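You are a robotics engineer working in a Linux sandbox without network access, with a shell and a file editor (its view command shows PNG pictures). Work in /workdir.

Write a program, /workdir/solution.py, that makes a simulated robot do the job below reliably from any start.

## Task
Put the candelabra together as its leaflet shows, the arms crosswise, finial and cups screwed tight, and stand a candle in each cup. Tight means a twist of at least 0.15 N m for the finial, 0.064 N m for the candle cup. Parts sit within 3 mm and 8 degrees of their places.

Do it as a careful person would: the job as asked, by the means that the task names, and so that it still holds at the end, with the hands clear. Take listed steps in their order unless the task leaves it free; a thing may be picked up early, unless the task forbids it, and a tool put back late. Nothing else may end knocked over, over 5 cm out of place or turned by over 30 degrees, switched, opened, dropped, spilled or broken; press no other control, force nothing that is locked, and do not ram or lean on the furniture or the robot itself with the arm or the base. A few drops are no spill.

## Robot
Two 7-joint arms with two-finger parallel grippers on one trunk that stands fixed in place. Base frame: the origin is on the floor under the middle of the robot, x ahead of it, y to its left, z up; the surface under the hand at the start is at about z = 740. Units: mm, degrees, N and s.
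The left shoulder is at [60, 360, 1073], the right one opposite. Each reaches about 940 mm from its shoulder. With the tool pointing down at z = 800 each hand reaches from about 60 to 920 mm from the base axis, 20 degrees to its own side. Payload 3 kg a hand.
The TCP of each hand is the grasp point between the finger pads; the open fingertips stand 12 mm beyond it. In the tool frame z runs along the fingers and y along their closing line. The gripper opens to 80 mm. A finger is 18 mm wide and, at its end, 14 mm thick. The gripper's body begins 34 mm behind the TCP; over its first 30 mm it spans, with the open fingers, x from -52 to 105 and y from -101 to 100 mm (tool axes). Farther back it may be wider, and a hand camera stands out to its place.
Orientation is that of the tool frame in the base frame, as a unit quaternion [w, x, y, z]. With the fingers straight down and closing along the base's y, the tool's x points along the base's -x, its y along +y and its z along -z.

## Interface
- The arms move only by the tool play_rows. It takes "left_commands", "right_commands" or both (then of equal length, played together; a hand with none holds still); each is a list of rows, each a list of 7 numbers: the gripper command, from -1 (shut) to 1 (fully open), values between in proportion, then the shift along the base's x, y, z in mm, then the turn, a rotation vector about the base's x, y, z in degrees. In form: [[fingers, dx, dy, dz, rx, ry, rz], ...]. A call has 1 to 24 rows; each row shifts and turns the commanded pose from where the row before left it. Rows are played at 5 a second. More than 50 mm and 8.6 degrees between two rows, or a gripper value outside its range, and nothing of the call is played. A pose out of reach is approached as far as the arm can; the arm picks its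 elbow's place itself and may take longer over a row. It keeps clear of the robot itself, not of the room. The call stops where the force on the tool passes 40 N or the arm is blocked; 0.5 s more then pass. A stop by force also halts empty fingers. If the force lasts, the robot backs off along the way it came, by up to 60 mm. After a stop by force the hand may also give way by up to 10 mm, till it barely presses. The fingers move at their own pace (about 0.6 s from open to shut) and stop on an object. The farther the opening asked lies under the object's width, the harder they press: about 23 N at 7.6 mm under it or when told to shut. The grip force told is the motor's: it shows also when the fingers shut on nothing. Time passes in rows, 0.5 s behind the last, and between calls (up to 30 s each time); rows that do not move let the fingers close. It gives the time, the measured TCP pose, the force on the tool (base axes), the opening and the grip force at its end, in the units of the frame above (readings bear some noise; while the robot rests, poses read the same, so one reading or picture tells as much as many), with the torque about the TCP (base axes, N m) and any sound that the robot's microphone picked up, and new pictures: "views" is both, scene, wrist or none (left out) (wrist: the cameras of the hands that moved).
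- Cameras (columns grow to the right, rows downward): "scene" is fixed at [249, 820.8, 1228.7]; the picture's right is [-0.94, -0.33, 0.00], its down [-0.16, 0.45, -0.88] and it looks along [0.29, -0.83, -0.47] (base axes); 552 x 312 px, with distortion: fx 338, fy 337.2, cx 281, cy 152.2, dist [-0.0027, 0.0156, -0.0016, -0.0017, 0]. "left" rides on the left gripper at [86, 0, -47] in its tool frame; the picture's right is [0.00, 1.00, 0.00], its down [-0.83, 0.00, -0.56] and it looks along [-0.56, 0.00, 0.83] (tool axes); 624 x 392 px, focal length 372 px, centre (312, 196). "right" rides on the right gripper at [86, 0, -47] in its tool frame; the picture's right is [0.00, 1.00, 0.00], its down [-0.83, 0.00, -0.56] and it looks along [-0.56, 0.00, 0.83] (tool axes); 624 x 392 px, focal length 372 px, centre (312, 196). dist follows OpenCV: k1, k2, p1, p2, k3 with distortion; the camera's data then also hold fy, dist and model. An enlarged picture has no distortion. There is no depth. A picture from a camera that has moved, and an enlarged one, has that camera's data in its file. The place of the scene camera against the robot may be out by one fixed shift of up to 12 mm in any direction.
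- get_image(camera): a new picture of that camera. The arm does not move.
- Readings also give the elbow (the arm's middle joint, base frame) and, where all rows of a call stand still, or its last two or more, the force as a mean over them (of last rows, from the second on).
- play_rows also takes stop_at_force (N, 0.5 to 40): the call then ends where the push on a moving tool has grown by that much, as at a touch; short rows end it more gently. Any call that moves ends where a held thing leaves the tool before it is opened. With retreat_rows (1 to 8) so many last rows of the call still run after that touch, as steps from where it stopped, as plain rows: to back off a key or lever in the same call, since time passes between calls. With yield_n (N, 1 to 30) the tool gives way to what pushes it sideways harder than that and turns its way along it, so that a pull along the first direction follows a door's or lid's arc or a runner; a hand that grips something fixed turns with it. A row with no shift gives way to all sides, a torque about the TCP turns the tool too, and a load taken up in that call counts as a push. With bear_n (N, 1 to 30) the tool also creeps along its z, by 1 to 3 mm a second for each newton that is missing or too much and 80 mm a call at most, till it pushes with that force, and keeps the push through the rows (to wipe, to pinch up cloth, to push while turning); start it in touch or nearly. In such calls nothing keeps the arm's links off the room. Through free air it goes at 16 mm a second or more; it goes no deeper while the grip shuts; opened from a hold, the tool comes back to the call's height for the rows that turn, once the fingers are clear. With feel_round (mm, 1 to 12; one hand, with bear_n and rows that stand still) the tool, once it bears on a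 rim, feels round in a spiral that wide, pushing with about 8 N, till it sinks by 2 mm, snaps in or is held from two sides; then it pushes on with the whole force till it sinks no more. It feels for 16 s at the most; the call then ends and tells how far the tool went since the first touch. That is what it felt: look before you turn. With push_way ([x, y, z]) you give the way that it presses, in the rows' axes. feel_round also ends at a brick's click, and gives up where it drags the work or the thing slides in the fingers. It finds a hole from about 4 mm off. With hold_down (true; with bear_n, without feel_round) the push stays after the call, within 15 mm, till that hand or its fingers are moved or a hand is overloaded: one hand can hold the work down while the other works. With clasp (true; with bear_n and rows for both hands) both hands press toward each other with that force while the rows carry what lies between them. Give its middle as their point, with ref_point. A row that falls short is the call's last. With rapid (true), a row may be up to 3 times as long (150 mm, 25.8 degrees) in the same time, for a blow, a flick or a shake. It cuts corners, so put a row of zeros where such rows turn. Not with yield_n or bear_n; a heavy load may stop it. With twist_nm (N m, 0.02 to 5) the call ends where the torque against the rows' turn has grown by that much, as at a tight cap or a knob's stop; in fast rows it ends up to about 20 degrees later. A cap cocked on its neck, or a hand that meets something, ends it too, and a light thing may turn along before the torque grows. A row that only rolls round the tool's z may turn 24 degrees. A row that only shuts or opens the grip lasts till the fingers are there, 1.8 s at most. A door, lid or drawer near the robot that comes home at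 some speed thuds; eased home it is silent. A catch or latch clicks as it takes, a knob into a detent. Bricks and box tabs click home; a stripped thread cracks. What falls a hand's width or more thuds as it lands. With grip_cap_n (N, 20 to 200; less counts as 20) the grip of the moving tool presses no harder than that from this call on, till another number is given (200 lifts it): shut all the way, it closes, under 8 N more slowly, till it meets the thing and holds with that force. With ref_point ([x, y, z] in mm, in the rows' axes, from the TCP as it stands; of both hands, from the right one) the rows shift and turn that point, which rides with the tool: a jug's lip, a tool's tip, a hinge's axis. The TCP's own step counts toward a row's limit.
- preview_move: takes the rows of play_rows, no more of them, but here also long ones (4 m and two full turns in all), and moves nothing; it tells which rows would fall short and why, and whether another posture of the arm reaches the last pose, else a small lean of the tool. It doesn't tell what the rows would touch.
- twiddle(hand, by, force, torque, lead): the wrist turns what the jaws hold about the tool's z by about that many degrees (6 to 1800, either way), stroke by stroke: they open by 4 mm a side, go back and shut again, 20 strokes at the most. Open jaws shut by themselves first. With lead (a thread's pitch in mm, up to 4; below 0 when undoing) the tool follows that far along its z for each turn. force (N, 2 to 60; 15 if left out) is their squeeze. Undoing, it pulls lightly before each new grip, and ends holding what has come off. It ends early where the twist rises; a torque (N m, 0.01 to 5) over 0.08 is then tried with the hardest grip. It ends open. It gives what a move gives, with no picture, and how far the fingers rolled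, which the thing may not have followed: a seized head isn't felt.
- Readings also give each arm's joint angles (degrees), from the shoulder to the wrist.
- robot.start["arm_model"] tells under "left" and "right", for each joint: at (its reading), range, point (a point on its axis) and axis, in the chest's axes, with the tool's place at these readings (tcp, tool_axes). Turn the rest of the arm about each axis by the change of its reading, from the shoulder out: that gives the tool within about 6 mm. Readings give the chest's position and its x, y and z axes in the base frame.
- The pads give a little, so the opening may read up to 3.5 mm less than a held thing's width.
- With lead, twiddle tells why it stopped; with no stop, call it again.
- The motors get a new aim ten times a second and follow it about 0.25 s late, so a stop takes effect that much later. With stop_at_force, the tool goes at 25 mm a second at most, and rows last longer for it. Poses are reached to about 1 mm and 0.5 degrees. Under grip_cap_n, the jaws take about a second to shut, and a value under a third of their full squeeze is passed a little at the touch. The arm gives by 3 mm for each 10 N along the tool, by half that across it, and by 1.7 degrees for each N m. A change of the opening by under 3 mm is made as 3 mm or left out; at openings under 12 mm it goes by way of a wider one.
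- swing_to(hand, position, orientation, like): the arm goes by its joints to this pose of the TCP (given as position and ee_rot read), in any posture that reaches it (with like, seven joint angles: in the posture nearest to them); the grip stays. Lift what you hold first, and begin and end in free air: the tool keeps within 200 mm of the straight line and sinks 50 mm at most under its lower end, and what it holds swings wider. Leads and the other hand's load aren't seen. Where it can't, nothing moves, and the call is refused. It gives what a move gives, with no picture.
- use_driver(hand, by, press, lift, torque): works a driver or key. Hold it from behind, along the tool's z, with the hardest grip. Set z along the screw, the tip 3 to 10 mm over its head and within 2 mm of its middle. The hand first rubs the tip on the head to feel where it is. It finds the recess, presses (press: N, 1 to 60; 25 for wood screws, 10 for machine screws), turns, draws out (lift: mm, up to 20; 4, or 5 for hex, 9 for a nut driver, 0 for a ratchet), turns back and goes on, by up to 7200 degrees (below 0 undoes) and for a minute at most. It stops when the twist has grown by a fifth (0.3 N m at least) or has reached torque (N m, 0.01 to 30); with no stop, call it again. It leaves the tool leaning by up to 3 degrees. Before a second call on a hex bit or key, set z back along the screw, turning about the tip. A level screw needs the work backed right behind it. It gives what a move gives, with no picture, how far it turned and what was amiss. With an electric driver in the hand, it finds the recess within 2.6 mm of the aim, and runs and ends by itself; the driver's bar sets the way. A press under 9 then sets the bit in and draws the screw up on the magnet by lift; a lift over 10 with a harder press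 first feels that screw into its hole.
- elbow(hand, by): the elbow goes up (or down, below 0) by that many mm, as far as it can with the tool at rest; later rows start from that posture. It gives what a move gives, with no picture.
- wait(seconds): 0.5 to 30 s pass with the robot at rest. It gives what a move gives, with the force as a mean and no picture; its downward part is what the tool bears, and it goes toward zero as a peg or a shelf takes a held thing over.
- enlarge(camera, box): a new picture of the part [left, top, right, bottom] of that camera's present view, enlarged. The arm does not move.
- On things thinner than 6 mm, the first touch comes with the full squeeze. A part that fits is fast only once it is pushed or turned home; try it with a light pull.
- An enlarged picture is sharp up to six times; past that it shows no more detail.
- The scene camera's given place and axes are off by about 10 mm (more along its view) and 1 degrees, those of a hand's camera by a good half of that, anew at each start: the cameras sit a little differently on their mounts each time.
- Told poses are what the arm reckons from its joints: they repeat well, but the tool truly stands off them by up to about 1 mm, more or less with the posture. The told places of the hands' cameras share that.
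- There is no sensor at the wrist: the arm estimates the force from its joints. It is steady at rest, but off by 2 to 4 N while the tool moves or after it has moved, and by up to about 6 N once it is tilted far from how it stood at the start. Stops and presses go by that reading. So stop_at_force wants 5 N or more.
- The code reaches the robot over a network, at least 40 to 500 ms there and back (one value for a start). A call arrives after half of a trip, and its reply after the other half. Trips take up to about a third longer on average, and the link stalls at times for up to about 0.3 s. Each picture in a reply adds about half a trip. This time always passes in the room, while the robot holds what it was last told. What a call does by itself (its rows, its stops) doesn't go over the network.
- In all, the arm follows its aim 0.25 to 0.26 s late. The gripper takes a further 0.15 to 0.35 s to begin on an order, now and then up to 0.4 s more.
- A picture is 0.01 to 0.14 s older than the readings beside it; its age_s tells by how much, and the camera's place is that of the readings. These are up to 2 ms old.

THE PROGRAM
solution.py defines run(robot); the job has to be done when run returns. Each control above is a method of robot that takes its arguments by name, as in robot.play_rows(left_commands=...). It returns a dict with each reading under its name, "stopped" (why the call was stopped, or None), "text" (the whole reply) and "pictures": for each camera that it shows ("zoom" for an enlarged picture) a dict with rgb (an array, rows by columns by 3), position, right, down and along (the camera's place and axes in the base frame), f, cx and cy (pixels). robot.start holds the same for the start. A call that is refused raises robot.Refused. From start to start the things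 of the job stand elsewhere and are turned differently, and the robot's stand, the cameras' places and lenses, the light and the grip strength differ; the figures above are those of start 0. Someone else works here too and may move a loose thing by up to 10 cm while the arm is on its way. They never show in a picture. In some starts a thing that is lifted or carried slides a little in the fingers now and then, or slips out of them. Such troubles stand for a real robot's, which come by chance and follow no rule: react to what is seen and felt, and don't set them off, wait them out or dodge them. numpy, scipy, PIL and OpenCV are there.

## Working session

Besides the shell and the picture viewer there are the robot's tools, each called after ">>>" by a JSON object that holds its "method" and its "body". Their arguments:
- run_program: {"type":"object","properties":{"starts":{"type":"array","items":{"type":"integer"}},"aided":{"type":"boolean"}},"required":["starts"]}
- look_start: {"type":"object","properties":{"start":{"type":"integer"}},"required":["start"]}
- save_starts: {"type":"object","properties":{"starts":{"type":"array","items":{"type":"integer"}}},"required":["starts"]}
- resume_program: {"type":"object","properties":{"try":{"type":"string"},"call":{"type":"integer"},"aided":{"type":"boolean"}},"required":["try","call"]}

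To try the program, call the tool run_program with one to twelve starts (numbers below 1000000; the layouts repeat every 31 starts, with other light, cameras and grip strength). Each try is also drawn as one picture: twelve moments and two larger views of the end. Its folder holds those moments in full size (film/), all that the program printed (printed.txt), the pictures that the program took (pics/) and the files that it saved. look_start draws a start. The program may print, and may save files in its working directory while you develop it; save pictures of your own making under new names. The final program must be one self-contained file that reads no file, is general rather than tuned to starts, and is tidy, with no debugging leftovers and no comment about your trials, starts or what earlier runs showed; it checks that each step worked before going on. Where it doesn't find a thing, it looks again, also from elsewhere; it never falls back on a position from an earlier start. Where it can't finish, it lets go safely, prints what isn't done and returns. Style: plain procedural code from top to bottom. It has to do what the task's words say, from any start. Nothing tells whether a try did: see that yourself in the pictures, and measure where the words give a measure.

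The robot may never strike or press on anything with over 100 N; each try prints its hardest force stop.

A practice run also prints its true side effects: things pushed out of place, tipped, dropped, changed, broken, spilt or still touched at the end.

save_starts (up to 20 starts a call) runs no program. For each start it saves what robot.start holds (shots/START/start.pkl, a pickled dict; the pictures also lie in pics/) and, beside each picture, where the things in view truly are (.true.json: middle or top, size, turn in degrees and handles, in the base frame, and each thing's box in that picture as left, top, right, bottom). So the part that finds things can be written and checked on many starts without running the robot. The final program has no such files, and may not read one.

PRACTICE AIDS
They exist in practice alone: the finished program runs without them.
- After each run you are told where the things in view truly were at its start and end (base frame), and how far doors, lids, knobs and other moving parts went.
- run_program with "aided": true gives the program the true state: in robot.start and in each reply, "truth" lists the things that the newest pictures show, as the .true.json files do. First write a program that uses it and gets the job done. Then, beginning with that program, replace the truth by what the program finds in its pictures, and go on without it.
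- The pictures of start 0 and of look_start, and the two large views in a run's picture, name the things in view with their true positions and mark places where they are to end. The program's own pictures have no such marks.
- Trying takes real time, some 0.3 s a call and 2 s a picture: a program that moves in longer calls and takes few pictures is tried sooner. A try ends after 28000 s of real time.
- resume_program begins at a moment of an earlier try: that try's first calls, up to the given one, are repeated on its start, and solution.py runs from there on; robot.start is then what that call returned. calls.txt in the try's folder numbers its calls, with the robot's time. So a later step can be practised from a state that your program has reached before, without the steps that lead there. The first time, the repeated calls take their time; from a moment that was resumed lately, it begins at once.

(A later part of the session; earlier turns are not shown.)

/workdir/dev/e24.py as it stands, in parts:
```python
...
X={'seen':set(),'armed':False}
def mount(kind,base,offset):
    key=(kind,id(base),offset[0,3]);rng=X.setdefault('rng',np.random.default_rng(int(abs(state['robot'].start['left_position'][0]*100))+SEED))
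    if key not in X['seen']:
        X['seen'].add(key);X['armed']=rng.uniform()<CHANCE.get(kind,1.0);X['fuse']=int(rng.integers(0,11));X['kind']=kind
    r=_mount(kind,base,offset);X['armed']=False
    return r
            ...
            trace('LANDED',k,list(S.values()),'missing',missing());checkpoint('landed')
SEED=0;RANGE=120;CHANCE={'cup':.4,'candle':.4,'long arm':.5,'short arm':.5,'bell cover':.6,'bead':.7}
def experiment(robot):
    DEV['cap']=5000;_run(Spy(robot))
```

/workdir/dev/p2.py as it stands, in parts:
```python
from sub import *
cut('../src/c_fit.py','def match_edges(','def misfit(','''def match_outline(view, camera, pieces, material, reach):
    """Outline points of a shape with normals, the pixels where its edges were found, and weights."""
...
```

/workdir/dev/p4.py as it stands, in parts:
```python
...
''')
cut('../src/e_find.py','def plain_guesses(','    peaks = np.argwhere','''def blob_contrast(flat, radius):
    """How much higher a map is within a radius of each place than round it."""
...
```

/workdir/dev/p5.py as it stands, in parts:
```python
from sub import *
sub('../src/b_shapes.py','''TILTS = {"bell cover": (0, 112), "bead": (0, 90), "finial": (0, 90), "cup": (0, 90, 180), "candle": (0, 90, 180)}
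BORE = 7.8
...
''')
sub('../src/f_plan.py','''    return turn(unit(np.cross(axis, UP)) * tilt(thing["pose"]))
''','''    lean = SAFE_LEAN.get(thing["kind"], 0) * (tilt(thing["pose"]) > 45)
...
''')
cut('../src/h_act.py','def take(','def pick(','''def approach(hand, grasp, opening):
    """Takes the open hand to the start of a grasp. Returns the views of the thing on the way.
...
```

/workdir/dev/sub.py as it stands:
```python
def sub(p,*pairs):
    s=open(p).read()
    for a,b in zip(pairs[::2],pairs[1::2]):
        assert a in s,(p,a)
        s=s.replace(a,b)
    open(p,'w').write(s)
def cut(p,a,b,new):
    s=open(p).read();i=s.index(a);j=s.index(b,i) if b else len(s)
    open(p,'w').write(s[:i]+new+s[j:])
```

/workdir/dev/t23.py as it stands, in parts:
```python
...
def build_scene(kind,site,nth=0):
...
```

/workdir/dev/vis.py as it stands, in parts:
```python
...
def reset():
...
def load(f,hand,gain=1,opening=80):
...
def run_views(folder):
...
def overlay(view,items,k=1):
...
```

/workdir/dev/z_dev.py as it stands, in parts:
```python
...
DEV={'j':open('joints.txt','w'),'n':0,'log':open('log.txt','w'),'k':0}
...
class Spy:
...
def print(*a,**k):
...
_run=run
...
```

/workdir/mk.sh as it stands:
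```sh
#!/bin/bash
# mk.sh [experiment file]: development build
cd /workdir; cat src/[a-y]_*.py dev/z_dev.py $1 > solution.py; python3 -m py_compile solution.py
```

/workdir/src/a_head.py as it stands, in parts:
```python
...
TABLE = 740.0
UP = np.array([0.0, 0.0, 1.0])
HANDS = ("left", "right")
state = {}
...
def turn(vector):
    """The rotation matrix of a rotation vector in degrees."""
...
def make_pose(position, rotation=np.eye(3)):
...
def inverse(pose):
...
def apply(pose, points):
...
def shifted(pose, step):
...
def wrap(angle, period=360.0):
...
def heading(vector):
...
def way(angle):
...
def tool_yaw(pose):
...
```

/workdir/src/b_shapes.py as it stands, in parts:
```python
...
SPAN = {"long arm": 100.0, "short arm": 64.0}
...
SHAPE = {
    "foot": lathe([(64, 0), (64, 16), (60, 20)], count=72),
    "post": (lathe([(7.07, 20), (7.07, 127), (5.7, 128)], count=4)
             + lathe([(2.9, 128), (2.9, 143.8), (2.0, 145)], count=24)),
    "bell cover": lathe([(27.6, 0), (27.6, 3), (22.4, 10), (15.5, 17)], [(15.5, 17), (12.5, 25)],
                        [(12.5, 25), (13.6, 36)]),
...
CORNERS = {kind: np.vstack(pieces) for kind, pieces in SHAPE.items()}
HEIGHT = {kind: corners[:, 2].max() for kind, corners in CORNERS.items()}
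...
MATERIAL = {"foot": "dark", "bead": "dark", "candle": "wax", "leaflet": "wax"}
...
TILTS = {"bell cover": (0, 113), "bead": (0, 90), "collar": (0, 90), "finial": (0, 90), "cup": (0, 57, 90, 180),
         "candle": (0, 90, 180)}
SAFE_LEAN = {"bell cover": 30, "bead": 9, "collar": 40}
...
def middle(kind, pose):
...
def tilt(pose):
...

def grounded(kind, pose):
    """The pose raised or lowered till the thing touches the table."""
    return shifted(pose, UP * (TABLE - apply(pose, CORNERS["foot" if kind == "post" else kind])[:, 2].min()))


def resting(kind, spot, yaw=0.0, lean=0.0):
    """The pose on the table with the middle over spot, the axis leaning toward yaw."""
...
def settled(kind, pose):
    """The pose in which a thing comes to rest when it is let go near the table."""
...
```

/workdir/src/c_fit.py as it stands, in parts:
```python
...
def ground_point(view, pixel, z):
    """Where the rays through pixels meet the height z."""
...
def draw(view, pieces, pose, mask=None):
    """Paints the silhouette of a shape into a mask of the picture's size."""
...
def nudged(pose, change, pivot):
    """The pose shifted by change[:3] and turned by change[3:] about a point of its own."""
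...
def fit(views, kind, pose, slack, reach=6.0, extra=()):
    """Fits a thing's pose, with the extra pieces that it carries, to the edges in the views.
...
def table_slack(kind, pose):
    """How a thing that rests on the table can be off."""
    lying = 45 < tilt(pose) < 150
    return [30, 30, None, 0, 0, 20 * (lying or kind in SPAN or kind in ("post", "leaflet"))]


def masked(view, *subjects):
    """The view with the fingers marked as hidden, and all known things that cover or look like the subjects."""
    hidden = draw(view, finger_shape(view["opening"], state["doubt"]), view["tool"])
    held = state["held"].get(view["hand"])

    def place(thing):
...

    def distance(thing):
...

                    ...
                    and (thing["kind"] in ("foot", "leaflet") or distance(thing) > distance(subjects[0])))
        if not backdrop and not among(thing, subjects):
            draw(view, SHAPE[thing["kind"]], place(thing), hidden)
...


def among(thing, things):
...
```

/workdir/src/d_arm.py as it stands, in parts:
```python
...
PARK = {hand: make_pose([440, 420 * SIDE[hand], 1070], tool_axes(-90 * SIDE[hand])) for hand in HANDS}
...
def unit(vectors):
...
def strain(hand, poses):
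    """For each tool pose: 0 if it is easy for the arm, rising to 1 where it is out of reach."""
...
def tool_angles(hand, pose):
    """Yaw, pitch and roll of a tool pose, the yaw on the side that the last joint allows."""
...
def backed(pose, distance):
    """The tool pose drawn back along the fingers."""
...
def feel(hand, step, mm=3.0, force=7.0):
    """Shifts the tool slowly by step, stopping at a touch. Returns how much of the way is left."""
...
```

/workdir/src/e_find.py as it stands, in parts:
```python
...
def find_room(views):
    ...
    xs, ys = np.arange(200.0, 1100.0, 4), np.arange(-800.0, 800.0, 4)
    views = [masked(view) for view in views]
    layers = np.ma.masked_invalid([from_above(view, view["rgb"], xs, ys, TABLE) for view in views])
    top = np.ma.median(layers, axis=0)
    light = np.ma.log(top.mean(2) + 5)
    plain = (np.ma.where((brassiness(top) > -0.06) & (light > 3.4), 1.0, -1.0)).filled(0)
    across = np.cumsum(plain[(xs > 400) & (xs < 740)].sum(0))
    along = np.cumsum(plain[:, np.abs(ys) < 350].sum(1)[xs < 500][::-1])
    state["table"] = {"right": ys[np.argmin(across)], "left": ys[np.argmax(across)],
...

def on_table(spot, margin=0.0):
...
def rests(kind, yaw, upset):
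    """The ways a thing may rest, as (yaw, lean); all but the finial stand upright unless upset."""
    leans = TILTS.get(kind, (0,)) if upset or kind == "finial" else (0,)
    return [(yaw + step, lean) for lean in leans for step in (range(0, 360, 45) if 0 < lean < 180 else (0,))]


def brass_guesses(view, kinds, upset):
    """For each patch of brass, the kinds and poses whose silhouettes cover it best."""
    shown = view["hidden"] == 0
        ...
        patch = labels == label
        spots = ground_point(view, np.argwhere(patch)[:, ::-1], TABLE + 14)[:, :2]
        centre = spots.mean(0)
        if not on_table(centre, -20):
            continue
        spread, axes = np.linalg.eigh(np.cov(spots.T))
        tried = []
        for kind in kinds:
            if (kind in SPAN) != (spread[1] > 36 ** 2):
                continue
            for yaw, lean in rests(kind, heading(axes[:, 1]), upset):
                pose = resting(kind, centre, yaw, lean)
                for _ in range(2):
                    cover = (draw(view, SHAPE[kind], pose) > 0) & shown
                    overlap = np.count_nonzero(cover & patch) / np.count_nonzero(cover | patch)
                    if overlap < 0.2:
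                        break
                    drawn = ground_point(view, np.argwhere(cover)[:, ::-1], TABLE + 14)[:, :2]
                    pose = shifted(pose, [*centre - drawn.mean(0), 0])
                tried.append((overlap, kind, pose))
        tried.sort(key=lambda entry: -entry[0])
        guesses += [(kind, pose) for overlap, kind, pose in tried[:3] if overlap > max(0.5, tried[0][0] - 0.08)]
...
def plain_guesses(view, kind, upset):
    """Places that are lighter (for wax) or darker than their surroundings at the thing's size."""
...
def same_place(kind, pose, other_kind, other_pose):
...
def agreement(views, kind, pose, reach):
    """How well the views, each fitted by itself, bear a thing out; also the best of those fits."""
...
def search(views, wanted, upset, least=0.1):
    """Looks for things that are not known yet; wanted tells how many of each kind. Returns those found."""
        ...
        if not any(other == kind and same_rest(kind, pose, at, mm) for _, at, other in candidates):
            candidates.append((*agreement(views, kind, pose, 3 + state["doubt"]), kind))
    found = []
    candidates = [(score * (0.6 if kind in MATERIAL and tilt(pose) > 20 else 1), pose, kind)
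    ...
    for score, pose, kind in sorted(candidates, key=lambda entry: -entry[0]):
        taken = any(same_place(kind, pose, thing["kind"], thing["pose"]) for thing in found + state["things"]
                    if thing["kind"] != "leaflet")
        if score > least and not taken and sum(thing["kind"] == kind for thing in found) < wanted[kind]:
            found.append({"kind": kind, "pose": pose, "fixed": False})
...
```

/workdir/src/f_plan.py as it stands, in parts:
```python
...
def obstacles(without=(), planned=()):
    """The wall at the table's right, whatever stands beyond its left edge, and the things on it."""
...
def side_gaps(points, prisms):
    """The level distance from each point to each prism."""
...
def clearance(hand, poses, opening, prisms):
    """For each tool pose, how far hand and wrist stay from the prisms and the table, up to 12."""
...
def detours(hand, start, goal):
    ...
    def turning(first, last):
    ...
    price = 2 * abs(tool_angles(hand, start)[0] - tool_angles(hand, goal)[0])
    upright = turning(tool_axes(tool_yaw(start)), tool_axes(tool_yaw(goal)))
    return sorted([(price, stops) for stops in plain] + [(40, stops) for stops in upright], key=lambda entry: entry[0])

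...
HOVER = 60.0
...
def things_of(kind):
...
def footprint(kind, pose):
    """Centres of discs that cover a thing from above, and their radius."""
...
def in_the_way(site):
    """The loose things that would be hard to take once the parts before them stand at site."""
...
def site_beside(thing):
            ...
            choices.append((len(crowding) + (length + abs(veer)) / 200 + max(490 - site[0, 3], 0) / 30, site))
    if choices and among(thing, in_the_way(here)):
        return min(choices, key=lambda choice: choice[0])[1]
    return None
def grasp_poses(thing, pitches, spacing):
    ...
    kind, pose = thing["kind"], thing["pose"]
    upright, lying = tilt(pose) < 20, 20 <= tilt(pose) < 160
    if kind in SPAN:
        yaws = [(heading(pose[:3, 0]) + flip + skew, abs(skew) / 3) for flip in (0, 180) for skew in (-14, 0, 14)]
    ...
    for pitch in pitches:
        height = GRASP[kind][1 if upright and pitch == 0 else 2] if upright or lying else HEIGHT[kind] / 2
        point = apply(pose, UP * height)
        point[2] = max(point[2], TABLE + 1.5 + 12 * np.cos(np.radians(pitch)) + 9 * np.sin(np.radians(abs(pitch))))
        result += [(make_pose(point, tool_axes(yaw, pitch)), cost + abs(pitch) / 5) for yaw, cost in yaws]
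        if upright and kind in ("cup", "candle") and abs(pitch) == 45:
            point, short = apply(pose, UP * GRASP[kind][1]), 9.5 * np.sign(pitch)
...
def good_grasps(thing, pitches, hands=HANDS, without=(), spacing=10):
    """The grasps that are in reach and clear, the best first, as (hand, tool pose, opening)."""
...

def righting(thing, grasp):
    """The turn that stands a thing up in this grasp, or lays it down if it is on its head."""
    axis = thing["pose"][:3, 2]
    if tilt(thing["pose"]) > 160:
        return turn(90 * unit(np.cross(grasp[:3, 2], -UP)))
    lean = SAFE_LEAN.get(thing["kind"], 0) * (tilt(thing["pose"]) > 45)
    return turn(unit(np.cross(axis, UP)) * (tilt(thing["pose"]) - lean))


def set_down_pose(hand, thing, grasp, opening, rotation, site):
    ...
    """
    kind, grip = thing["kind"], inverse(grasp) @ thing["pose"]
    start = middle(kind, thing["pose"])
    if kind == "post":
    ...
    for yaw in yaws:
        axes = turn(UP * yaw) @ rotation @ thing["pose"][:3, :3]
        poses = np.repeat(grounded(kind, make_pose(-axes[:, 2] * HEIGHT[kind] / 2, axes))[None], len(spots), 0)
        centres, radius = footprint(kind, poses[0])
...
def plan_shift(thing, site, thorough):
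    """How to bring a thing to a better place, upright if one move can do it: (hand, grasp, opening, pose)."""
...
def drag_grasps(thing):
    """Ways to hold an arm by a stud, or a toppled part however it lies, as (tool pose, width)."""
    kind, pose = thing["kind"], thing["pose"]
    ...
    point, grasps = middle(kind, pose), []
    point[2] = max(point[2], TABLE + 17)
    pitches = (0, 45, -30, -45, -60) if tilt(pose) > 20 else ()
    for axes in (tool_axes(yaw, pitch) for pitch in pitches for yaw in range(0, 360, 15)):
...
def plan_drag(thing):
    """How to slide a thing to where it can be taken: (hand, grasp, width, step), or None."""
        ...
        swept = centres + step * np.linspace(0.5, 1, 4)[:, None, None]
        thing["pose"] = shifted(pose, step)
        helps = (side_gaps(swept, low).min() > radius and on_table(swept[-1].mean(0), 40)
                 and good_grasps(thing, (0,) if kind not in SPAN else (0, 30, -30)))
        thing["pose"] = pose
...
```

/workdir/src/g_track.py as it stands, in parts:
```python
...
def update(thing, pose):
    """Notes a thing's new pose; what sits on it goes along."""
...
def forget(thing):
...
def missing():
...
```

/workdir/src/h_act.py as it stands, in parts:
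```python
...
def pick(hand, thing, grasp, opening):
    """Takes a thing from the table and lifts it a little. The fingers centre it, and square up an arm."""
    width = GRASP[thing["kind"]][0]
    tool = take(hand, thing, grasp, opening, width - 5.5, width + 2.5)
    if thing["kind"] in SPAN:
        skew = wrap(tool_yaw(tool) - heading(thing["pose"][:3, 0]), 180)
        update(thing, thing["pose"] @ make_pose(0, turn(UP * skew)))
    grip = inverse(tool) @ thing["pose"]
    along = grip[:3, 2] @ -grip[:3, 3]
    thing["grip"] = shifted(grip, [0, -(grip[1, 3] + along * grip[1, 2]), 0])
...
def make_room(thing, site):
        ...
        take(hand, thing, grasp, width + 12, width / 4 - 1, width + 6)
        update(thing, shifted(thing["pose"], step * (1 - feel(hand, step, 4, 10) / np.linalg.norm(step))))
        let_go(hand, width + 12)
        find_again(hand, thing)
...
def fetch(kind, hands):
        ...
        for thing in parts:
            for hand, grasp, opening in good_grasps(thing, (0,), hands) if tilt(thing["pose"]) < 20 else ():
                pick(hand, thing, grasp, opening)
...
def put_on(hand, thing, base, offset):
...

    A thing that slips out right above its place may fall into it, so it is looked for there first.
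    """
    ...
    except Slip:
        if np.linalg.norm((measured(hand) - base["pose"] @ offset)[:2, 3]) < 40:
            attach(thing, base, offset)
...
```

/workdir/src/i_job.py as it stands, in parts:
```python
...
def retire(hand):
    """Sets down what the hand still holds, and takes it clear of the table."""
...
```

```bash
cd /workdir && rm -rf src_old8 && cp -r src src_old8 && python3 - <<'E'
import sys;sys.path.insert(0,'dev')
from sub import *
sub('src/b_shapes.py',
'''def grounded(kind, pose):
    """The pose raised or lowered till the thing touches the table."""
    return shifted(pose, UP * (TABLE - apply(pose, CORNERS["foot" if kind == "post" else kind])[:, 2].min()))
''','''def upright(kind, pose):
    """Whether a thing stands as it will on the candelabra; an arm does not if one end lies on something."""
    return tilt(pose) < (4 if kind in SPAN else 20)


def floor_under(kind, pose):
    """The height of the table, or of the foot's top for a round brass part that has fallen onto it."""
    posts = [thing for thing in state["things"] if thing["kind"] == "post" and kind in TILTS and kind not in MATERIAL]
    on_foot = any(np.linalg.norm((middle(kind, pose) - post["pose"][:3, 3])[:2]) < 60 for post in posts)
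    return TABLE + HEIGHT["foot"] * on_foot


def grounded(kind, pose):
    """The pose raised or lowered till the thing touches what is under it."""
    lowest = apply(pose, CORNERS["foot" if kind == "post" else kind])[:, 2].min()
    return shifted(pose, UP * (floor_under(kind, pose) - lowest))
''')
sub('src/c_fit.py',
'''    lying = 45 < tilt(pose) < 150
    return [30, 30, None, 0, 0, 20 * (lying or kind in SPAN or kind in ("post", "leaflet"))]
''','''    lying, lean = 45 < tilt(pose) < 150, 15 * (kind in SPAN and not upright(kind, pose))
    return [30, 30, None, lean, lean, 20 * (lying or kind in SPAN or kind in ("post", "leaflet"))]
''',
'''def masked(view, *subjects):''','''def masked(view, *subjects, spared=()):''',
'''        if not backdrop and not among(thing, subjects):''','''        if not backdrop and not among(thing, (*subjects, *spared)):''')
sub('src/e_find.py',
'''    leans = TILTS.get(kind, (0,)) if upset or kind == "finial" else (0,)
''','''    if kind in SPAN and upset:
        return [(yaw, lean) for lean in range(-40, 41, 10)]
    leans = TILTS.get(kind, (0,)) if upset or kind == "finial" else (0,)
''',
'''def brass_guesses(view, kinds, upset):
''','''def extent(view, patch):
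    """Where a patch of the picture lies over the table: its middle, how far it spreads lengthwise, and which way."""
    spots = ground_point(view, np.argwhere(patch)[:, ::-1], TABLE + 14)[:, :2]
    spread, axes = np.linalg.eigh(np.cov(spots.T))
    return spots.mean(0), np.sqrt(spread[1]), heading(axes[:, 1])


def brass_guesses(view, kinds, upset):
''',
'''        spots = ground_point(view, np.argwhere(patch)[:, ::-1], TABLE + 14)[:, :2]
        centre = spots.mean(0)
        if not on_table(centre, -20):
            continue
        spread, axes = np.linalg.eigh(np.cov(spots.T))
        tried = []
        for kind in kinds:
            if (kind in SPAN) != (spread[1] > 36 ** 2):
                continue
            for yaw, lean in rests(kind, heading(axes[:, 1]), upset):
                pose = resting(kind, centre, yaw, lean)
                for _ in range(2):
                    cover = (draw(view, SHAPE[kind], pose) > 0) & shown
                    overlap = np.count_nonzero(cover & patch) / np.count_nonzero(cover | patch)
                    if overlap < 0.2:
                        break
                    drawn = ground_point(view, np.argwhere(cover)[:, ::-1], TABLE + 14)[:, :2]
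                    pose = shifted(pose, [*centre - drawn.mean(0), 0])
                tried.append((overlap, kind, pose))
''','''        centre, spread, lengthwise = extent(view, patch)
        if not on_table(centre, -20):
            continue
        tried = []
        for kind in kinds:
            if (kind in SPAN) != (spread > 36):
                continue
            for yaw, lean in rests(kind, lengthwise, upset):
                pose, propped = resting(kind, centre, yaw, lean), kind in SPAN and lean != 0
                for _ in range(2 + propped):
                    cover = (draw(view, SHAPE[kind], pose) > 0) & shown
                    overlap = np.count_nonzero(cover & patch) / np.count_nonzero(cover | patch)
                    if overlap < (0.03 if propped else 0.2):
                        break
                    drawn, _, drawn_way = extent(view, cover)
                    swivel = wrap(lengthwise - drawn_way, 180) * propped
                    pose = grounded(kind, nudged(pose, [*centre - drawn, 0, 0, 0, swivel], np.zeros(3)))
                tried.append((overlap, kind, pose))
''',
'''    views = [masked(view) for view in views]
    sightings = []
    for view in views:
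        guesses = brass_guesses(view, [kind for kind in wanted if kind not in MATERIAL], upset)
        guesses += [guess for kind in wanted if kind in MATERIAL for guess in plain_guesses(view, kind, upset)]
        for kind, pose in guesses:
            pose,''','''    for_brass = [masked(view, spared=things_of("foot")) for view in views]
    for_others = [masked(view) for view in views]
    sightings = []
    for brass_view, other_view in zip(for_brass, for_others):
        guesses = brass_guesses(brass_view, [kind for kind in wanted if kind not in MATERIAL], upset)
        guesses += [guess for kind in wanted if kind in MATERIAL for guess in plain_guesses(other_view, kind, upset)]
        for kind, pose in guesses:
            view = other_view if kind in MATERIAL else brass_view
            pose,''',
'''            candidates.append((*agreement(views, kind, pose, 3 + state["doubt"]), kind))
''','''            views = for_others if kind in MATERIAL else for_brass
            score, pose = agreement(views, kind, pose, 3 + state["doubt"])
            if kind in SPAN and not upright(kind, pose):
                pose = fit(views, kind, pose, table_slack(kind, pose), 12)[0]
            candidates.append((score, settled(kind, pose) if upright(kind, pose) else pose, kind))
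''',
'''                    if thing["kind"] != "leaflet")''','''                    if thing["kind"] != "leaflet" and (thing["kind"] != "foot" or floor_under(kind, pose) == TABLE))''')
sub('src/f_plan.py',
'''    upright, lying = tilt(pose) < 20, 20 <= tilt(pose) < 160
''','''    standing, lying = tilt(pose) < 20, 20 <= tilt(pose) < 160
    lowest = max(TABLE + 1.5, floor_under(kind, pose) + 5 * (floor_under(kind, pose) > TABLE))
''',
'''GRASP[kind][1 if upright and pitch == 0 else 2] if upright or lying else''','''GRASP[kind][1 if standing and pitch == 0 else 2] if standing or lying else''',
'''max(point[2], TABLE + 1.5 + 12 *''','''max(point[2], lowest + 12 *''',
'''        if upright and kind in ("cup", "candle")''','''        if standing and kind in ("cup", "candle")''',
'''    upright = turning(''','''    downward = turning(''',
'''for stops in upright], key''','''for stops in downward], key''',
'''    point[2] = max(point[2], TABLE + 17)
''','''    point[2] = max(point[2], floor_under(kind, pose) + 17.5)
''',
'''    lowest = max(TABLE + 1.5, floor_under(kind, pose) + 5 * (floor_under(kind, pose) > TABLE))
''','''    lowest = TABLE + (1.5 if floor_under(kind, pose) == TABLE else HEIGHT["foot"] + 5)
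''')
sub('src/h_act.py',
'''        skew = wrap(tool_yaw(tool) - heading(thing["pose"][:3, 0]), 180)
        update(thing, thing["pose"] @ make_pose(0, turn(UP * skew)))
''','''        yaw, lean, _ = Rotation.from_matrix(thing["pose"][:3, :3]).as_euler("ZYX", degrees=True)
        yaw += wrap(tool_yaw(tool) - yaw, 180)
        update(thing, make_pose(thing["pose"][:3, 3], turn(UP * yaw) @ turn([0, lean, 0])))
''',
'''        update(thing, shifted(thing["pose"], step * (1 - feel(hand, step, 4, 10) / np.linalg.norm(step))))
        let_go''','''        raised = floor_under(thing["kind"], thing["pose"]) - TABLE
        update(thing, shifted(thing["pose"], step * (1 - feel(hand, step, 4, 10) / np.linalg.norm(step))))
        if raised:
            feel(hand, -UP * raised, 2)
        let_go''',
'''if tilt(thing["pose"]) < 20 else ():''','''if upright(kind, thing["pose"]) else ():''',
'''    A thing that slips out right above its place may fall into it''','''    A thing that slips out near its place may fall into it''',
'''[:2, 3]) < 40:''','''[:2, 3]) < 90:''')
E
grep -n "upright" src/*.py | cut -c1-140
cat > dev/t24.py <<'E'
# offline search after a drop: python3 t24.py run_folder call_of_drop checkpoint
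from vis import *
import pickle
def trace(*a): pass
def views_after(d,n,count):
    calls=[l.split() for l in open(d+'/calls.txt')]
    k=sum(1 for c in calls[:n] if c[-1]=='get_image')+2
    V=run_views(d);V.sort(key=lambda v:int(os.path.basename(v['name']).split('_')[0]))
    return V[k:k+count]
def fmt(a): return '<%.0f,%.0f,%.0f y%.0f t%.0f>'%(*a[:3,3],heading(a[:3,0]),tilt(a))
import vis;vis.trace=trace
def case(d,n,cp,kind,count=2):
    reset();state.update(pickle.load(open(f'{d}/cp_{cp}.pkl','rb')));state['aim']=dict(PARK);state['held']={}
    for t in things_of(kind):
        if not t.get('done'): forget(t)
    V=views_after(d,n,count);t0=time.time()
    found=search(V,missing(),True,0.2)
    print(d[-8:],count,[(t['kind'],fmt(t['pose']),middle(t['kind'],t['pose']).round()) for t in found],round(time.time()-t0))
    state['things']+=found
    return V,found
if __name__=='__main__':
    ims=[]
    for d,n,cp,kind in (('051_start159',174,187,'bell cover'),('051_start161',447,589,'long arm'),('051_start164',415,552,'short arm')):
        d='/workdir/runs/'+d
        for count in (14,2):
            V,found=case(d,n,cp,kind,count)
        ims.append(np.hstack([overlay(v,[(t['kind'],t['pose']) for t in found]) for v in V[:2]]))
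        for t in found:
            site=things_of('post')[0]['pose'];p=plan_shift(t,site,False)
            print('  shift',p and (p[0],tool_angles(p[0],p[1]).round(),fmt(p[3])))
            if not p:
                p=plan_drag(t);print('  drag',p and (p[0],tool_angles(p[0],p[1]).round(),p[3].round()))
    cv2.imwrite('/workdir/v.png',np.vstack(ims))
E
cd dev && python3 t24.py
```

```text
src/b_shapes.py:57:# The tilts at which a part can rest, and the lean from which it falls upright by itself.
src/b_shapes.py:77:def upright(kind, pose):
src/c_fit.py:202:    lying, lean = 45 < tilt(pose) < 150, 15 * (kind in SPAN and not upright(kind, pose))
src/e_find.py:53:    """The ways a thing may rest, as (yaw, lean); all but the finial stand upright unless upset."""
src/e_find.py:172:            if kind in SPAN and not upright(kind, pose):
src/e_find.py:174:            candidates.append((score, settled(kind, pose) if upright(kind, pose) else pose, kind))
src/f_plan.py:4:# The hand is a set of spheres (x, y, z, radius). What it could hit is a set of upright prisms
src/f_plan.py:439:    """How to bring a thing to a better place, upright if one move can do it: (hand, grasp, opening, pose)."""
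src/h_act.py:160:            for hand, grasp, opening in good_grasps(thing, (0,), hands) if upright(kind, thing["pose"]) else ():
start159 14 [('bell cover', '<554,39,787 y-51 t113>', array([544.,  51., 780.]))] 0
start159 2 [('bell cover', '<554,38,787 y-52 t113>', array([544.,  51., 780.]))] 0
  shift None
  drag None
start161 14 [('long arm', '<595,186,753 y-160 t24>', array([595., 191., 764.]))] 1
start161 2 [('long arm', '<595,186,753 y-160 t24>', array([595., 191., 764.]))] 0
  shift ('left', array([-160.,   -0.,    0.]), '<724,258,753 y-100 t24>')
start164 14 [('short arm', '<623,-81,781 y90 t39>', array([627., -76., 790.]))] 1
start164 2 [] 0
```

```bash
cd /workdir && python3 - <<'E'
import sys;sys.path.insert(0,'dev')
from sub import *
sub('src/f_plan.py',
'''def righting(thing, grasp):
    """The turn that stands a thing up in this grasp, or lays it down if it is on its head."""
    axis = thing["pose"][:3, 2]
    if tilt(thing["pose"]) > 160:
        return turn(90 * unit(np.cross(grasp[:3, 2], -UP)))
    lean = SAFE_LEAN.get(thing["kind"], 0) * (tilt(thing["pose"]) > 45)
    return turn(unit(np.cross(axis, UP)) * (tilt(thing["pose"]) - lean))
''','''def gripped(thing, grasp):
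    """A thing's pose once the fingers have shut on it: they square up an arm."""
    if thing["kind"] not in SPAN:
        return thing["pose"]
    yaw, lean, _ = Rotation.from_matrix(thing["pose"][:3, :3]).as_euler("ZYX", degrees=True)
    return make_pose(thing["pose"][:3, 3], turn(UP * (yaw + wrap(tool_yaw(grasp) - yaw, 180))) @ turn([0, lean, 0]))


def righting(thing, grasp):
    """The turn that stands a thing up in this grasp, or lays it down if it is on its head."""
    pose = gripped(thing, grasp)
    if tilt(pose) > 160:
        return turn(90 * unit(np.cross(grasp[:3, 2], -UP)))
    lean = SAFE_LEAN.get(thing["kind"], 0) * (tilt(pose) > 45)
    return turn(unit(np.cross(pose[:3, 2], UP)) * (tilt(pose) - lean))
''',
'''    kind, grip = thing["kind"], inverse(grasp) @ thing["pose"]
''','''    kind, grip = thing["kind"], inverse(grasp) @ gripped(thing, grasp)
''',
'''        axes = turn(UP * yaw) @ rotation @ thing["pose"][:3, :3]
''','''        axes = turn(UP * yaw) @ rotation @ (grasp @ grip)[:3, :3]
''',
'''    point[2] = max(point[2], floor_under(kind, pose) + 17.5)
    pitches = (0, 45, -30, -45, -60) if tilt(pose) > 20 else ()
''','''    on_foot = floor_under(kind, pose) > TABLE
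    point[2] = max(point[2], TABLE + (HEIGHT["foot"] + 21 if on_foot else 17))
    pitches = (0, 45, -30, -45, -60) if tilt(pose) > 20 or on_foot else ()
''',
'''    """Ways to hold an arm by a stud, or a toppled part however it lies, as (tool pose, width)."""''',
'''    """Ways to hold an arm by a stud, or a fallen part however it lies, as (tool pose, width)."""''')
sub('src/h_act.py',
'''    if thing["kind"] in SPAN:
        yaw, lean, _ = Rotation.from_matrix(thing["pose"][:3, :3]).as_euler("ZYX", degrees=True)
        yaw += wrap(tool_yaw(tool) - yaw, 180)
        update(thing, make_pose(thing["pose"][:3, 3], turn(UP * yaw) @ turn([0, lean, 0])))
''','''    update(thing, gripped(thing, tool))
''',
'''lifts it a little. The fingers centre it, and square up an arm."""''','''lifts it a little. The fingers centre it."""''')
sub('dev/t24.py','for count in (14,2):','for count in (2,14):')
E
cd dev && python3 t24.py && cat > t25.py <<'E'
# coverage on the foot
from t23 import *
def on_foot(kind,r,a,lean,yaw,site=make_pose([550,-30,740])):
    build_scene(kind,site,0)
    t=dict(kind=kind,pose=resting(kind,site[:3,3]+r*way(a),yaw,lean),fixed=False)
    state['things'].append(t)
    if upright(kind,t['pose']) and good_grasps(t,(0,)): return '.'
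    if plan_shift(t,site,False): return 's'
    if plan_drag(t): return 'd'
    return 'X'
rng=np.random.default_rng(0)
for kind,lean,r in (('bell cover',113,36),('bell cover',0,42),('collar',0,46),('collar',90,46),('finial',90,46),('finial',0,46)):
    t0=time.time();print(kind,lean,' '.join(on_foot(kind,r,a,lean,a+90+rng.uniform(-30,30)) for a in range(0,360,30)),round(time.time()-t0),flush=True)
E
timeout 500 python3 t25.py
```

```text
start159 2 [('bell cover', '<554,38,787 y-52 t113>', array([544.,  51., 780.]))] 0
start159 14 [('bell cover', '<554,39,787 y-51 t113>', array([544.,  51., 780.]))] 0
  shift None
  drag None
start161 2 [('long arm', '<595,186,753 y-160 t24>', array([595., 191., 764.]))] 0
start161 14 [('long arm', '<595,186,753 y-160 t24>', array([595., 191., 764.]))] 1
  shift ('left', array([-160.,   -0.,    0.]), '<720,280,740 y-100 t0>')
start164 2 [] 0
start164 14 [('short arm', '<623,-81,781 y90 t39>', array([627., -76., 790.]))] 1
  shift ('right', array([ 90., -15.,   0.]), '<640,100,740 y-30 t0>')
bell cover 113 X s s s X X X X X X X s 11
bell cover 0 . . . . . . . . . . . . 3
collar 0 X X X X X X X X X X X X 34
collar 90 X X X X X X X X X X X X 5
finial 90 X X X X X X X X X X X X 5
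finial 0 X X X X X X X X X X X X 34
```

```bash
cd /workdir/dev && cat > t26.py <<'E'
from t23 import *
site=make_pose([550,-30,740])
for kind,lean,r in (('bell cover',113,36),('collar',0,46),('finial',90,46)):
  for a in (0,45,90,135,225):
    build_scene(kind,site,0)
    t=dict(kind=kind,pose=resting(kind,site[:3,3]+r*way(a),a+90,lean),fixed=False);state['things'].append(t)
    pr=obstacles([t]);out=[]
    for g,w in drag_grasps(t):
        for h in HANDS:
            P=np.array([g,backed(g,HOVER)]);e=strain(h,P).max();c=clearance(h,P,w+12,pr).min()
            out.append((round(c,1),round(e,1),h[0],tool_angles(h,g)[:2].round().tolist(),round(w)))
    out.sort(key=lambda o:-o[0])
    print(kind,a,[o for o in out if o[1]<1][:2],'| any',out[0])
E
python3 t26.py
```

```text
bell cover 0 [(np.float64(8.7), np.float64(0.0), 'r', [-45.0, -60.0], 55), (np.float64(8.7), np.float64(0.7), 'r', [-30.0, -60.0], 54)] | any (np.float64(8.7), np.float64(2.8), 'l', [0.0, -60.0], 49)
bell cover 45 [(np.float64(8.7), np.float64(0.7), 'l', [30.0, -60.0], 51), (np.float64(8.7), np.float64(0.0), 'l', [45.0, -60.0], 49)] | any (np.float64(8.7), np.float64(2.4), 'l', [0.0, -60.0], 55)
bell cover 90 [(np.float64(8.7), np.float64(0.0), 'l', [45.0, -60.0], 55), (np.float64(8.7), np.float64(0.0), 'l', [60.0, -60.0], 54)] | any (np.float64(8.7), np.float64(0.0), 'l', [45.0, -60.0], 55)
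bell cover 135 [(np.float64(8.7), np.float64(0.7), 'r', [90.0, -60.0], 55), (np.float64(8.7), np.float64(0.0), 'r', [105.0, -60.0], 54)] | any (np.float64(8.7), np.float64(0.7), 'r', [90.0, -60.0], 55)
bell cover 225 [(np.float64(8.7), np.float64(0.0), 'l', [-135.0, -60.0], 49), (np.float64(8.7), np.float64(0.0), 'l', [-120.0, -60.0], 51)] | any (np.float64(8.7), np.float64(1.2), 'l', [-150.0, -60.0], 51)
collar 0 [(np.float64(-4.6), np.float64(0.0), 'l', [0.0, -0.0], 31), (np.float64(-4.6), np.float64(0.0), 'r', [0.0, -0.0], 31)] | any (np.float64(-4.6), np.float64(0.0), 'l', [0.0, -0.0], 31)
collar 45 [(np.float64(-8.1), np.float64(0.1), 'l', [0.0, -30.0], 31), (np.float64(-8.1), np.float64(0.1), 'r', [0.0, -30.0], 31)] | any (np.float64(-8.1), np.float64(0.1), 'l', [0.0, -30.0], 31)
collar 90 [(np.float64(-10.0), np.float64(0.0), 'l', [60.0, -60.0], 31), (np.float64(-10.0), np.float64(0.3), 'r', [105.0, -60.0], 31)] | any (np.float64(-10.0), np.float64(0.0), 'l', [60.0, -60.0], 31)
collar 135 [(np.float64(-9.2), np.float64(0.9), 'l', [-210.0, -30.0], 31), (np.float64(-9.2), np.float64(0.7), 'r', [150.0, -30.0], 31)] | any (np.float64(-8.1), np.float64(2.0), 'l', [-180.0, -30.0], 31)
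collar 225 [(np.float64(-9.2), np.float64(0.0), 'l', [-150.0, -30.0], 31), (np.float64(-10.0), np.float64(0.0), 'l', [-135.0, -45.0], 31)] | any (np.float64(-8.1), np.float64(2.0), 'l', [-180.0, -30.0], 31)
finial 0 [(np.float64(-6.0), np.float64(0.0), 'l', [-180.0, -0.0], 49), (np.float64(-6.0), np.float64(0.0), 'r', [180.0, -0.0], 49)] | any (np.float64(-6.0), np.float64(0.0), 'l', [-180.0, -0.0], 49)
finial 45 [(np.float64(-10.0), np.float64(0.0), 'l', [-135.0, 45.0], 49), (np.float64(-10.0), np.float64(0.1), 'l', [0.0, -30.0], 44)] | any (np.float64(-10.0), np.float64(0.0), 'l', [-135.0, 45.0], 49)
finial 90 [(np.float64(-10.0), np.float64(0.0), 'l', [60.0, -60.0], 49), (np.float64(-10.0), np.float64(0.3), 'r', [105.0, -60.0], 51)] | any (np.float64(-10.0), np.float64(0.0), 'l', [60.0, -60.0], 49)
finial 135 [(np.float64(-9.5), np.float64(0.9), 'l', [-210.0, -30.0], 51), (np.float64(-9.5), np.float64(0.6), 'r', [150.0, -30.0], 51)] | any (np.float64(-8.9), np.float64(2.0), 'l', [-195.0, -30.0], 49)
finial 225 [(np.float64(-10.0), np.float64(0.0), 'l', [-135.0, -45.0], 49), (np.float64(-10.0), np.float64(0.0), 'l', [-120.0, -60.0], 51)] | any (np.float64(-10.0), np.float64(1.9), 'l', [-315.0, 45.0], 49)
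```

```bash
cd /workdir/dev && cat > t26.py <<'E'
from t23 import *
site=make_pose([550,-30,740])
kind,lean,r='bell cover',113,36
for a in (120,150,180,240):
    build_scene(kind,site,0)
    t=dict(kind=kind,pose=resting(kind,site[:3,3]+r*way(a),a+90,lean),fixed=False);state['things'].append(t)
    pr=obstacles([t]);pose=t['pose']
    G=[]
    for g,w in drag_grasps(t):
        for h in HANDS:
            P=np.array([g,backed(g,HOVER)]);e=strain(h,P).max();c=clearance(h,P,w+12,pr).min()
            if e<1 and c>5:G.append((h,g,w))
    centres,radius=footprint(kind,pose)
    step=150*way(a);swept=centres+step*np.linspace(.5,1,4)[:,None,None]
    t['pose']=shifted(pose,step);gg=len(good_grasps(t,(0,)));t['pose']=pose
    print(a,len(G),side_gaps(swept,pr).min().round(),radius,gg,[(h[0],*tool_angles(h,g)[:2].round(),strain(h,np.array([shifted(g,step),backed(shifted(g,step),60)])).max().round(1)) for h,g,w in G][:5])
E
python3 t26.py | sed 's/np.float64//g'
```

```text
120 14 47.0 35.60000000000001 0 [('l', (-120.0), (45.0), (0.0)), ('r', (240.0), (45.0), (1.8)), ('r', (255.0), (45.0), (1.6)), ('l', (60.0), (-30.0), (0.0)), ('r', (60.0), (-30.0), (0.5))]
150 4 47.0 35.60000000000001 0 [('r', (105.0), (-30.0), (0.0)), ('r', (105.0), (-60.0), (0.0)), ('r', (120.0), (-60.0), (0.0)), ('r', (135.0), (-60.0), (0.0))]
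180 8 47.0 35.60000000000001 0 [('r', (120.0), (-30.0), (0.0)), ('l', (-225.0), (-30.0), (1.4)), ('r', (135.0), (-30.0), (0.0)), ('l', (-135.0), (-30.0), (0.0)), ('l', (-150.0), (-45.0), (0.4))]
240 8 47.0 35.60000000000001 0 [('r', (105.0), (45.0), (0.7)), ('l', (-75.0), (-30.0), (1.7)), ('r', (-75.0), (-30.0), (0.9)), ('l', (-90.0), (-45.0), (2.1)), ('r', (-75.0), (-45.0), (0.7))]
```

```bash
cd /workdir && python3 - <<'E'
import sys;sys.path.insert(0,'dev')
from sub import *
sub('src/f_plan.py',
'''        thing["pose"] = shifted(pose, step)
''','''        thing["pose"] = grounded(kind, shifted(pose, step))
''',
'''good_grasps(thing, (0,) if kind not in SPAN else (0, 30, -30)))''','''good_grasps(thing, (0, 30, -30) if kind in (*SPAN, "bell cover") else (0,)))''')
E
cd dev && sed -i "s/,('collar',0,46),('collar',90,46),('finial',90,46),('finial',0,46)//" t25.py && python3 t25.py && python3 t24.py | head -4
```

```text
bell cover 113 d s s s d d d d d d d s 12
bell cover 0 . . . . . . . . . . . . 3
start159 2 [('bell cover', '<554,38,787 y-52 t113>', array([544.,  51., 780.]))] 0
start159 14 [('bell cover', '<554,39,787 y-51 t113>', array([544.,  51., 780.]))] 0
  shift None
  drag None
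```

```bash
cd /workdir && python3 - <<'E'
import sys;sys.path.insert(0,'dev')
from sub import *
sub('src/e_find.py',
'''    for_brass = [masked(view, spared=things_of("foot")) for view in views]
''','''    spared = [thing for thing in state["things"] if thing["kind"] == "foot" or thing.get("doubtful")]
    for_brass = [masked(view, spared=spared) for view in views]
''',
'''        taken = any(same_place(kind, pose, thing["kind"], thing["pose"]) for thing in found + state["things"]
                    if thing["kind"] != "leaflet" and (thing["kind"] != "foot" or floor_under(kind, pose) == TABLE))
''','''        beneath = things_of("leaflet") + spared * (floor_under(kind, pose) > TABLE)
        taken = any(same_place(kind, pose, thing["kind"], thing["pose"]) for thing in found + state["things"]
                    if thing["pose"][2, 3] < TABLE + 50 and not among(thing, beneath))
''')
sub('src/f_plan.py',
'''    if choices and among(thing, in_the_way(here)):
''','''    if choices and among(thing, in_the_way(here)) and floor_under(thing["kind"], thing["pose"]) == TABLE:
''')
sub('dev/e24.py',
'''    if key not in X['seen']:
        X['seen'].add(key);X['armed']=rng.uniform()<CHANCE.get(kind,1.0);X['fuse']=int(rng.integers(0,11));X['kind']=kind
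''','''    if not X['armed'] and X.get(key,0)<TIMES.get(kind,0) and not any(t['fixed'] for t in things_of(kind)):
        X[key]=X.get(key,0)+1;X['armed']=True;X['fuse']=int(rng.integers(0,11));X['kind']=kind
    if kind=='cup': raise SystemExit
''',
'''SEED=0;RANGE=120;CHANCE={'cup':.4,'candle':.4,'long arm':.5,'short arm':.5,'bell cover':.6,'bead':.7}''',
'''SEED=1;RANGE=120;TIMES={'long arm':2,'short arm':2,'bell cover':1,'bead':0,'collar':2,'finial':1}''',
'''    DEV['cap']=5000;_run(Spy(robot))''','''    DEV['cap']=4000
    try: _run(Spy(robot))
    except SystemExit:
        print('stack done')
        for hand in HANDS: retire(hand)''')
E
sed -n '/^def search/,$p' src/e_find.py; cd dev && python3 t24.py && cd .. && ./mk.sh dev/e24.py
```

```text
def search(views, wanted, upset, least=0.1):
    """Looks for things that are not known yet; wanted tells how many of each kind. Returns those found."""
    spared = [thing for thing in state["things"] if thing["kind"] == "foot" or thing.get("doubtful")]
    for_brass = [masked(view, spared=spared) for view in views]
    for_others = [masked(view) for view in views]
    sightings = []
    for brass_view, other_view in zip(for_brass, for_others):
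        guesses = brass_guesses(brass_view, [kind for kind in wanted if kind not in MATERIAL], upset)
        guesses += [guess for kind in wanted if kind in MATERIAL for guess in plain_guesses(other_view, kind, upset)]
        for kind, pose in guesses:
            view = other_view if kind in MATERIAL else brass_view
            pose, support, shown = fit([view], kind, pose, table_slack(kind, pose), 14 if kind == "foot" else 9)
            if support > least_support(kind) and shown > 0.4 and on_table(middle(kind, pose), -10):
                sightings.append((support * shown, kind, pose))
    candidates = []
    for _, kind, pose in sorted(sightings, key=lambda entry: -entry[0]):
        mm = min(1.5 * RADIUS[kind], 30)
        if not any(other == kind and same_rest(kind, pose, at, mm) for _, at, other in candidates):
            views = for_others if kind in MATERIAL else for_brass
            score, pose = agreement(views, kind, pose, 3 + state["doubt"])
            if kind in SPAN and not upright(kind, pose):
                pose = fit(views, kind, pose, table_slack(kind, pose), 12)[0]
            candidates.append((score, settled(kind, pose) if upright(kind, pose) else pose, kind))
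    found = []
    candidates = [(score * (0.6 if kind in MATERIAL and tilt(pose) > 20 else 1), pose, kind)
                  for score, pose, kind in candidates
                  if not any(other == kind and same_rest(kind, pose, *mirage) for other, *mirage in state["mirages"])]
    for score, pose, kind in sorted(candidates, key=lambda entry: -entry[0]):
        beneath = things_of("leaflet") + spared * (floor_under(kind, pose) > TABLE)
        taken = any(same_place(kind, pose, thing["kind"], thing["pose"]) for thing in found + state["things"]
                    if thing["pose"][2, 3] < TABLE + 50 and not among(thing, beneath))
        if score > least and not taken and sum(thing["kind"] == kind for thing in found) < wanted[kind]:
            found.append({"kind": kind, "pose": pose, "fixed": False})
    return foundTraceback (most recent call last):
  File "/workdir/dev/t24.py", line 26, in <module>
    V,found=case(d,n,cp,kind,count)
            ~~~~^^^^^^^^^^^^^^^^^^^
  File "/workdir/dev/t24.py", line 17, in case
    found=search(V,missing(),True,0.2)
  File "/workdir/src/e_find.py", line 181, in search
    beneath = things_of("leaflet") + spared * (floor_under(kind, pose) > TABLE)
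                                     ~~~~~~~^~~~~~~~~~~~~~~~~~~~~~~~~~~~~~~~~~~
TypeError: can't multiply sequence by non-int of type 'numpy.bool'
```

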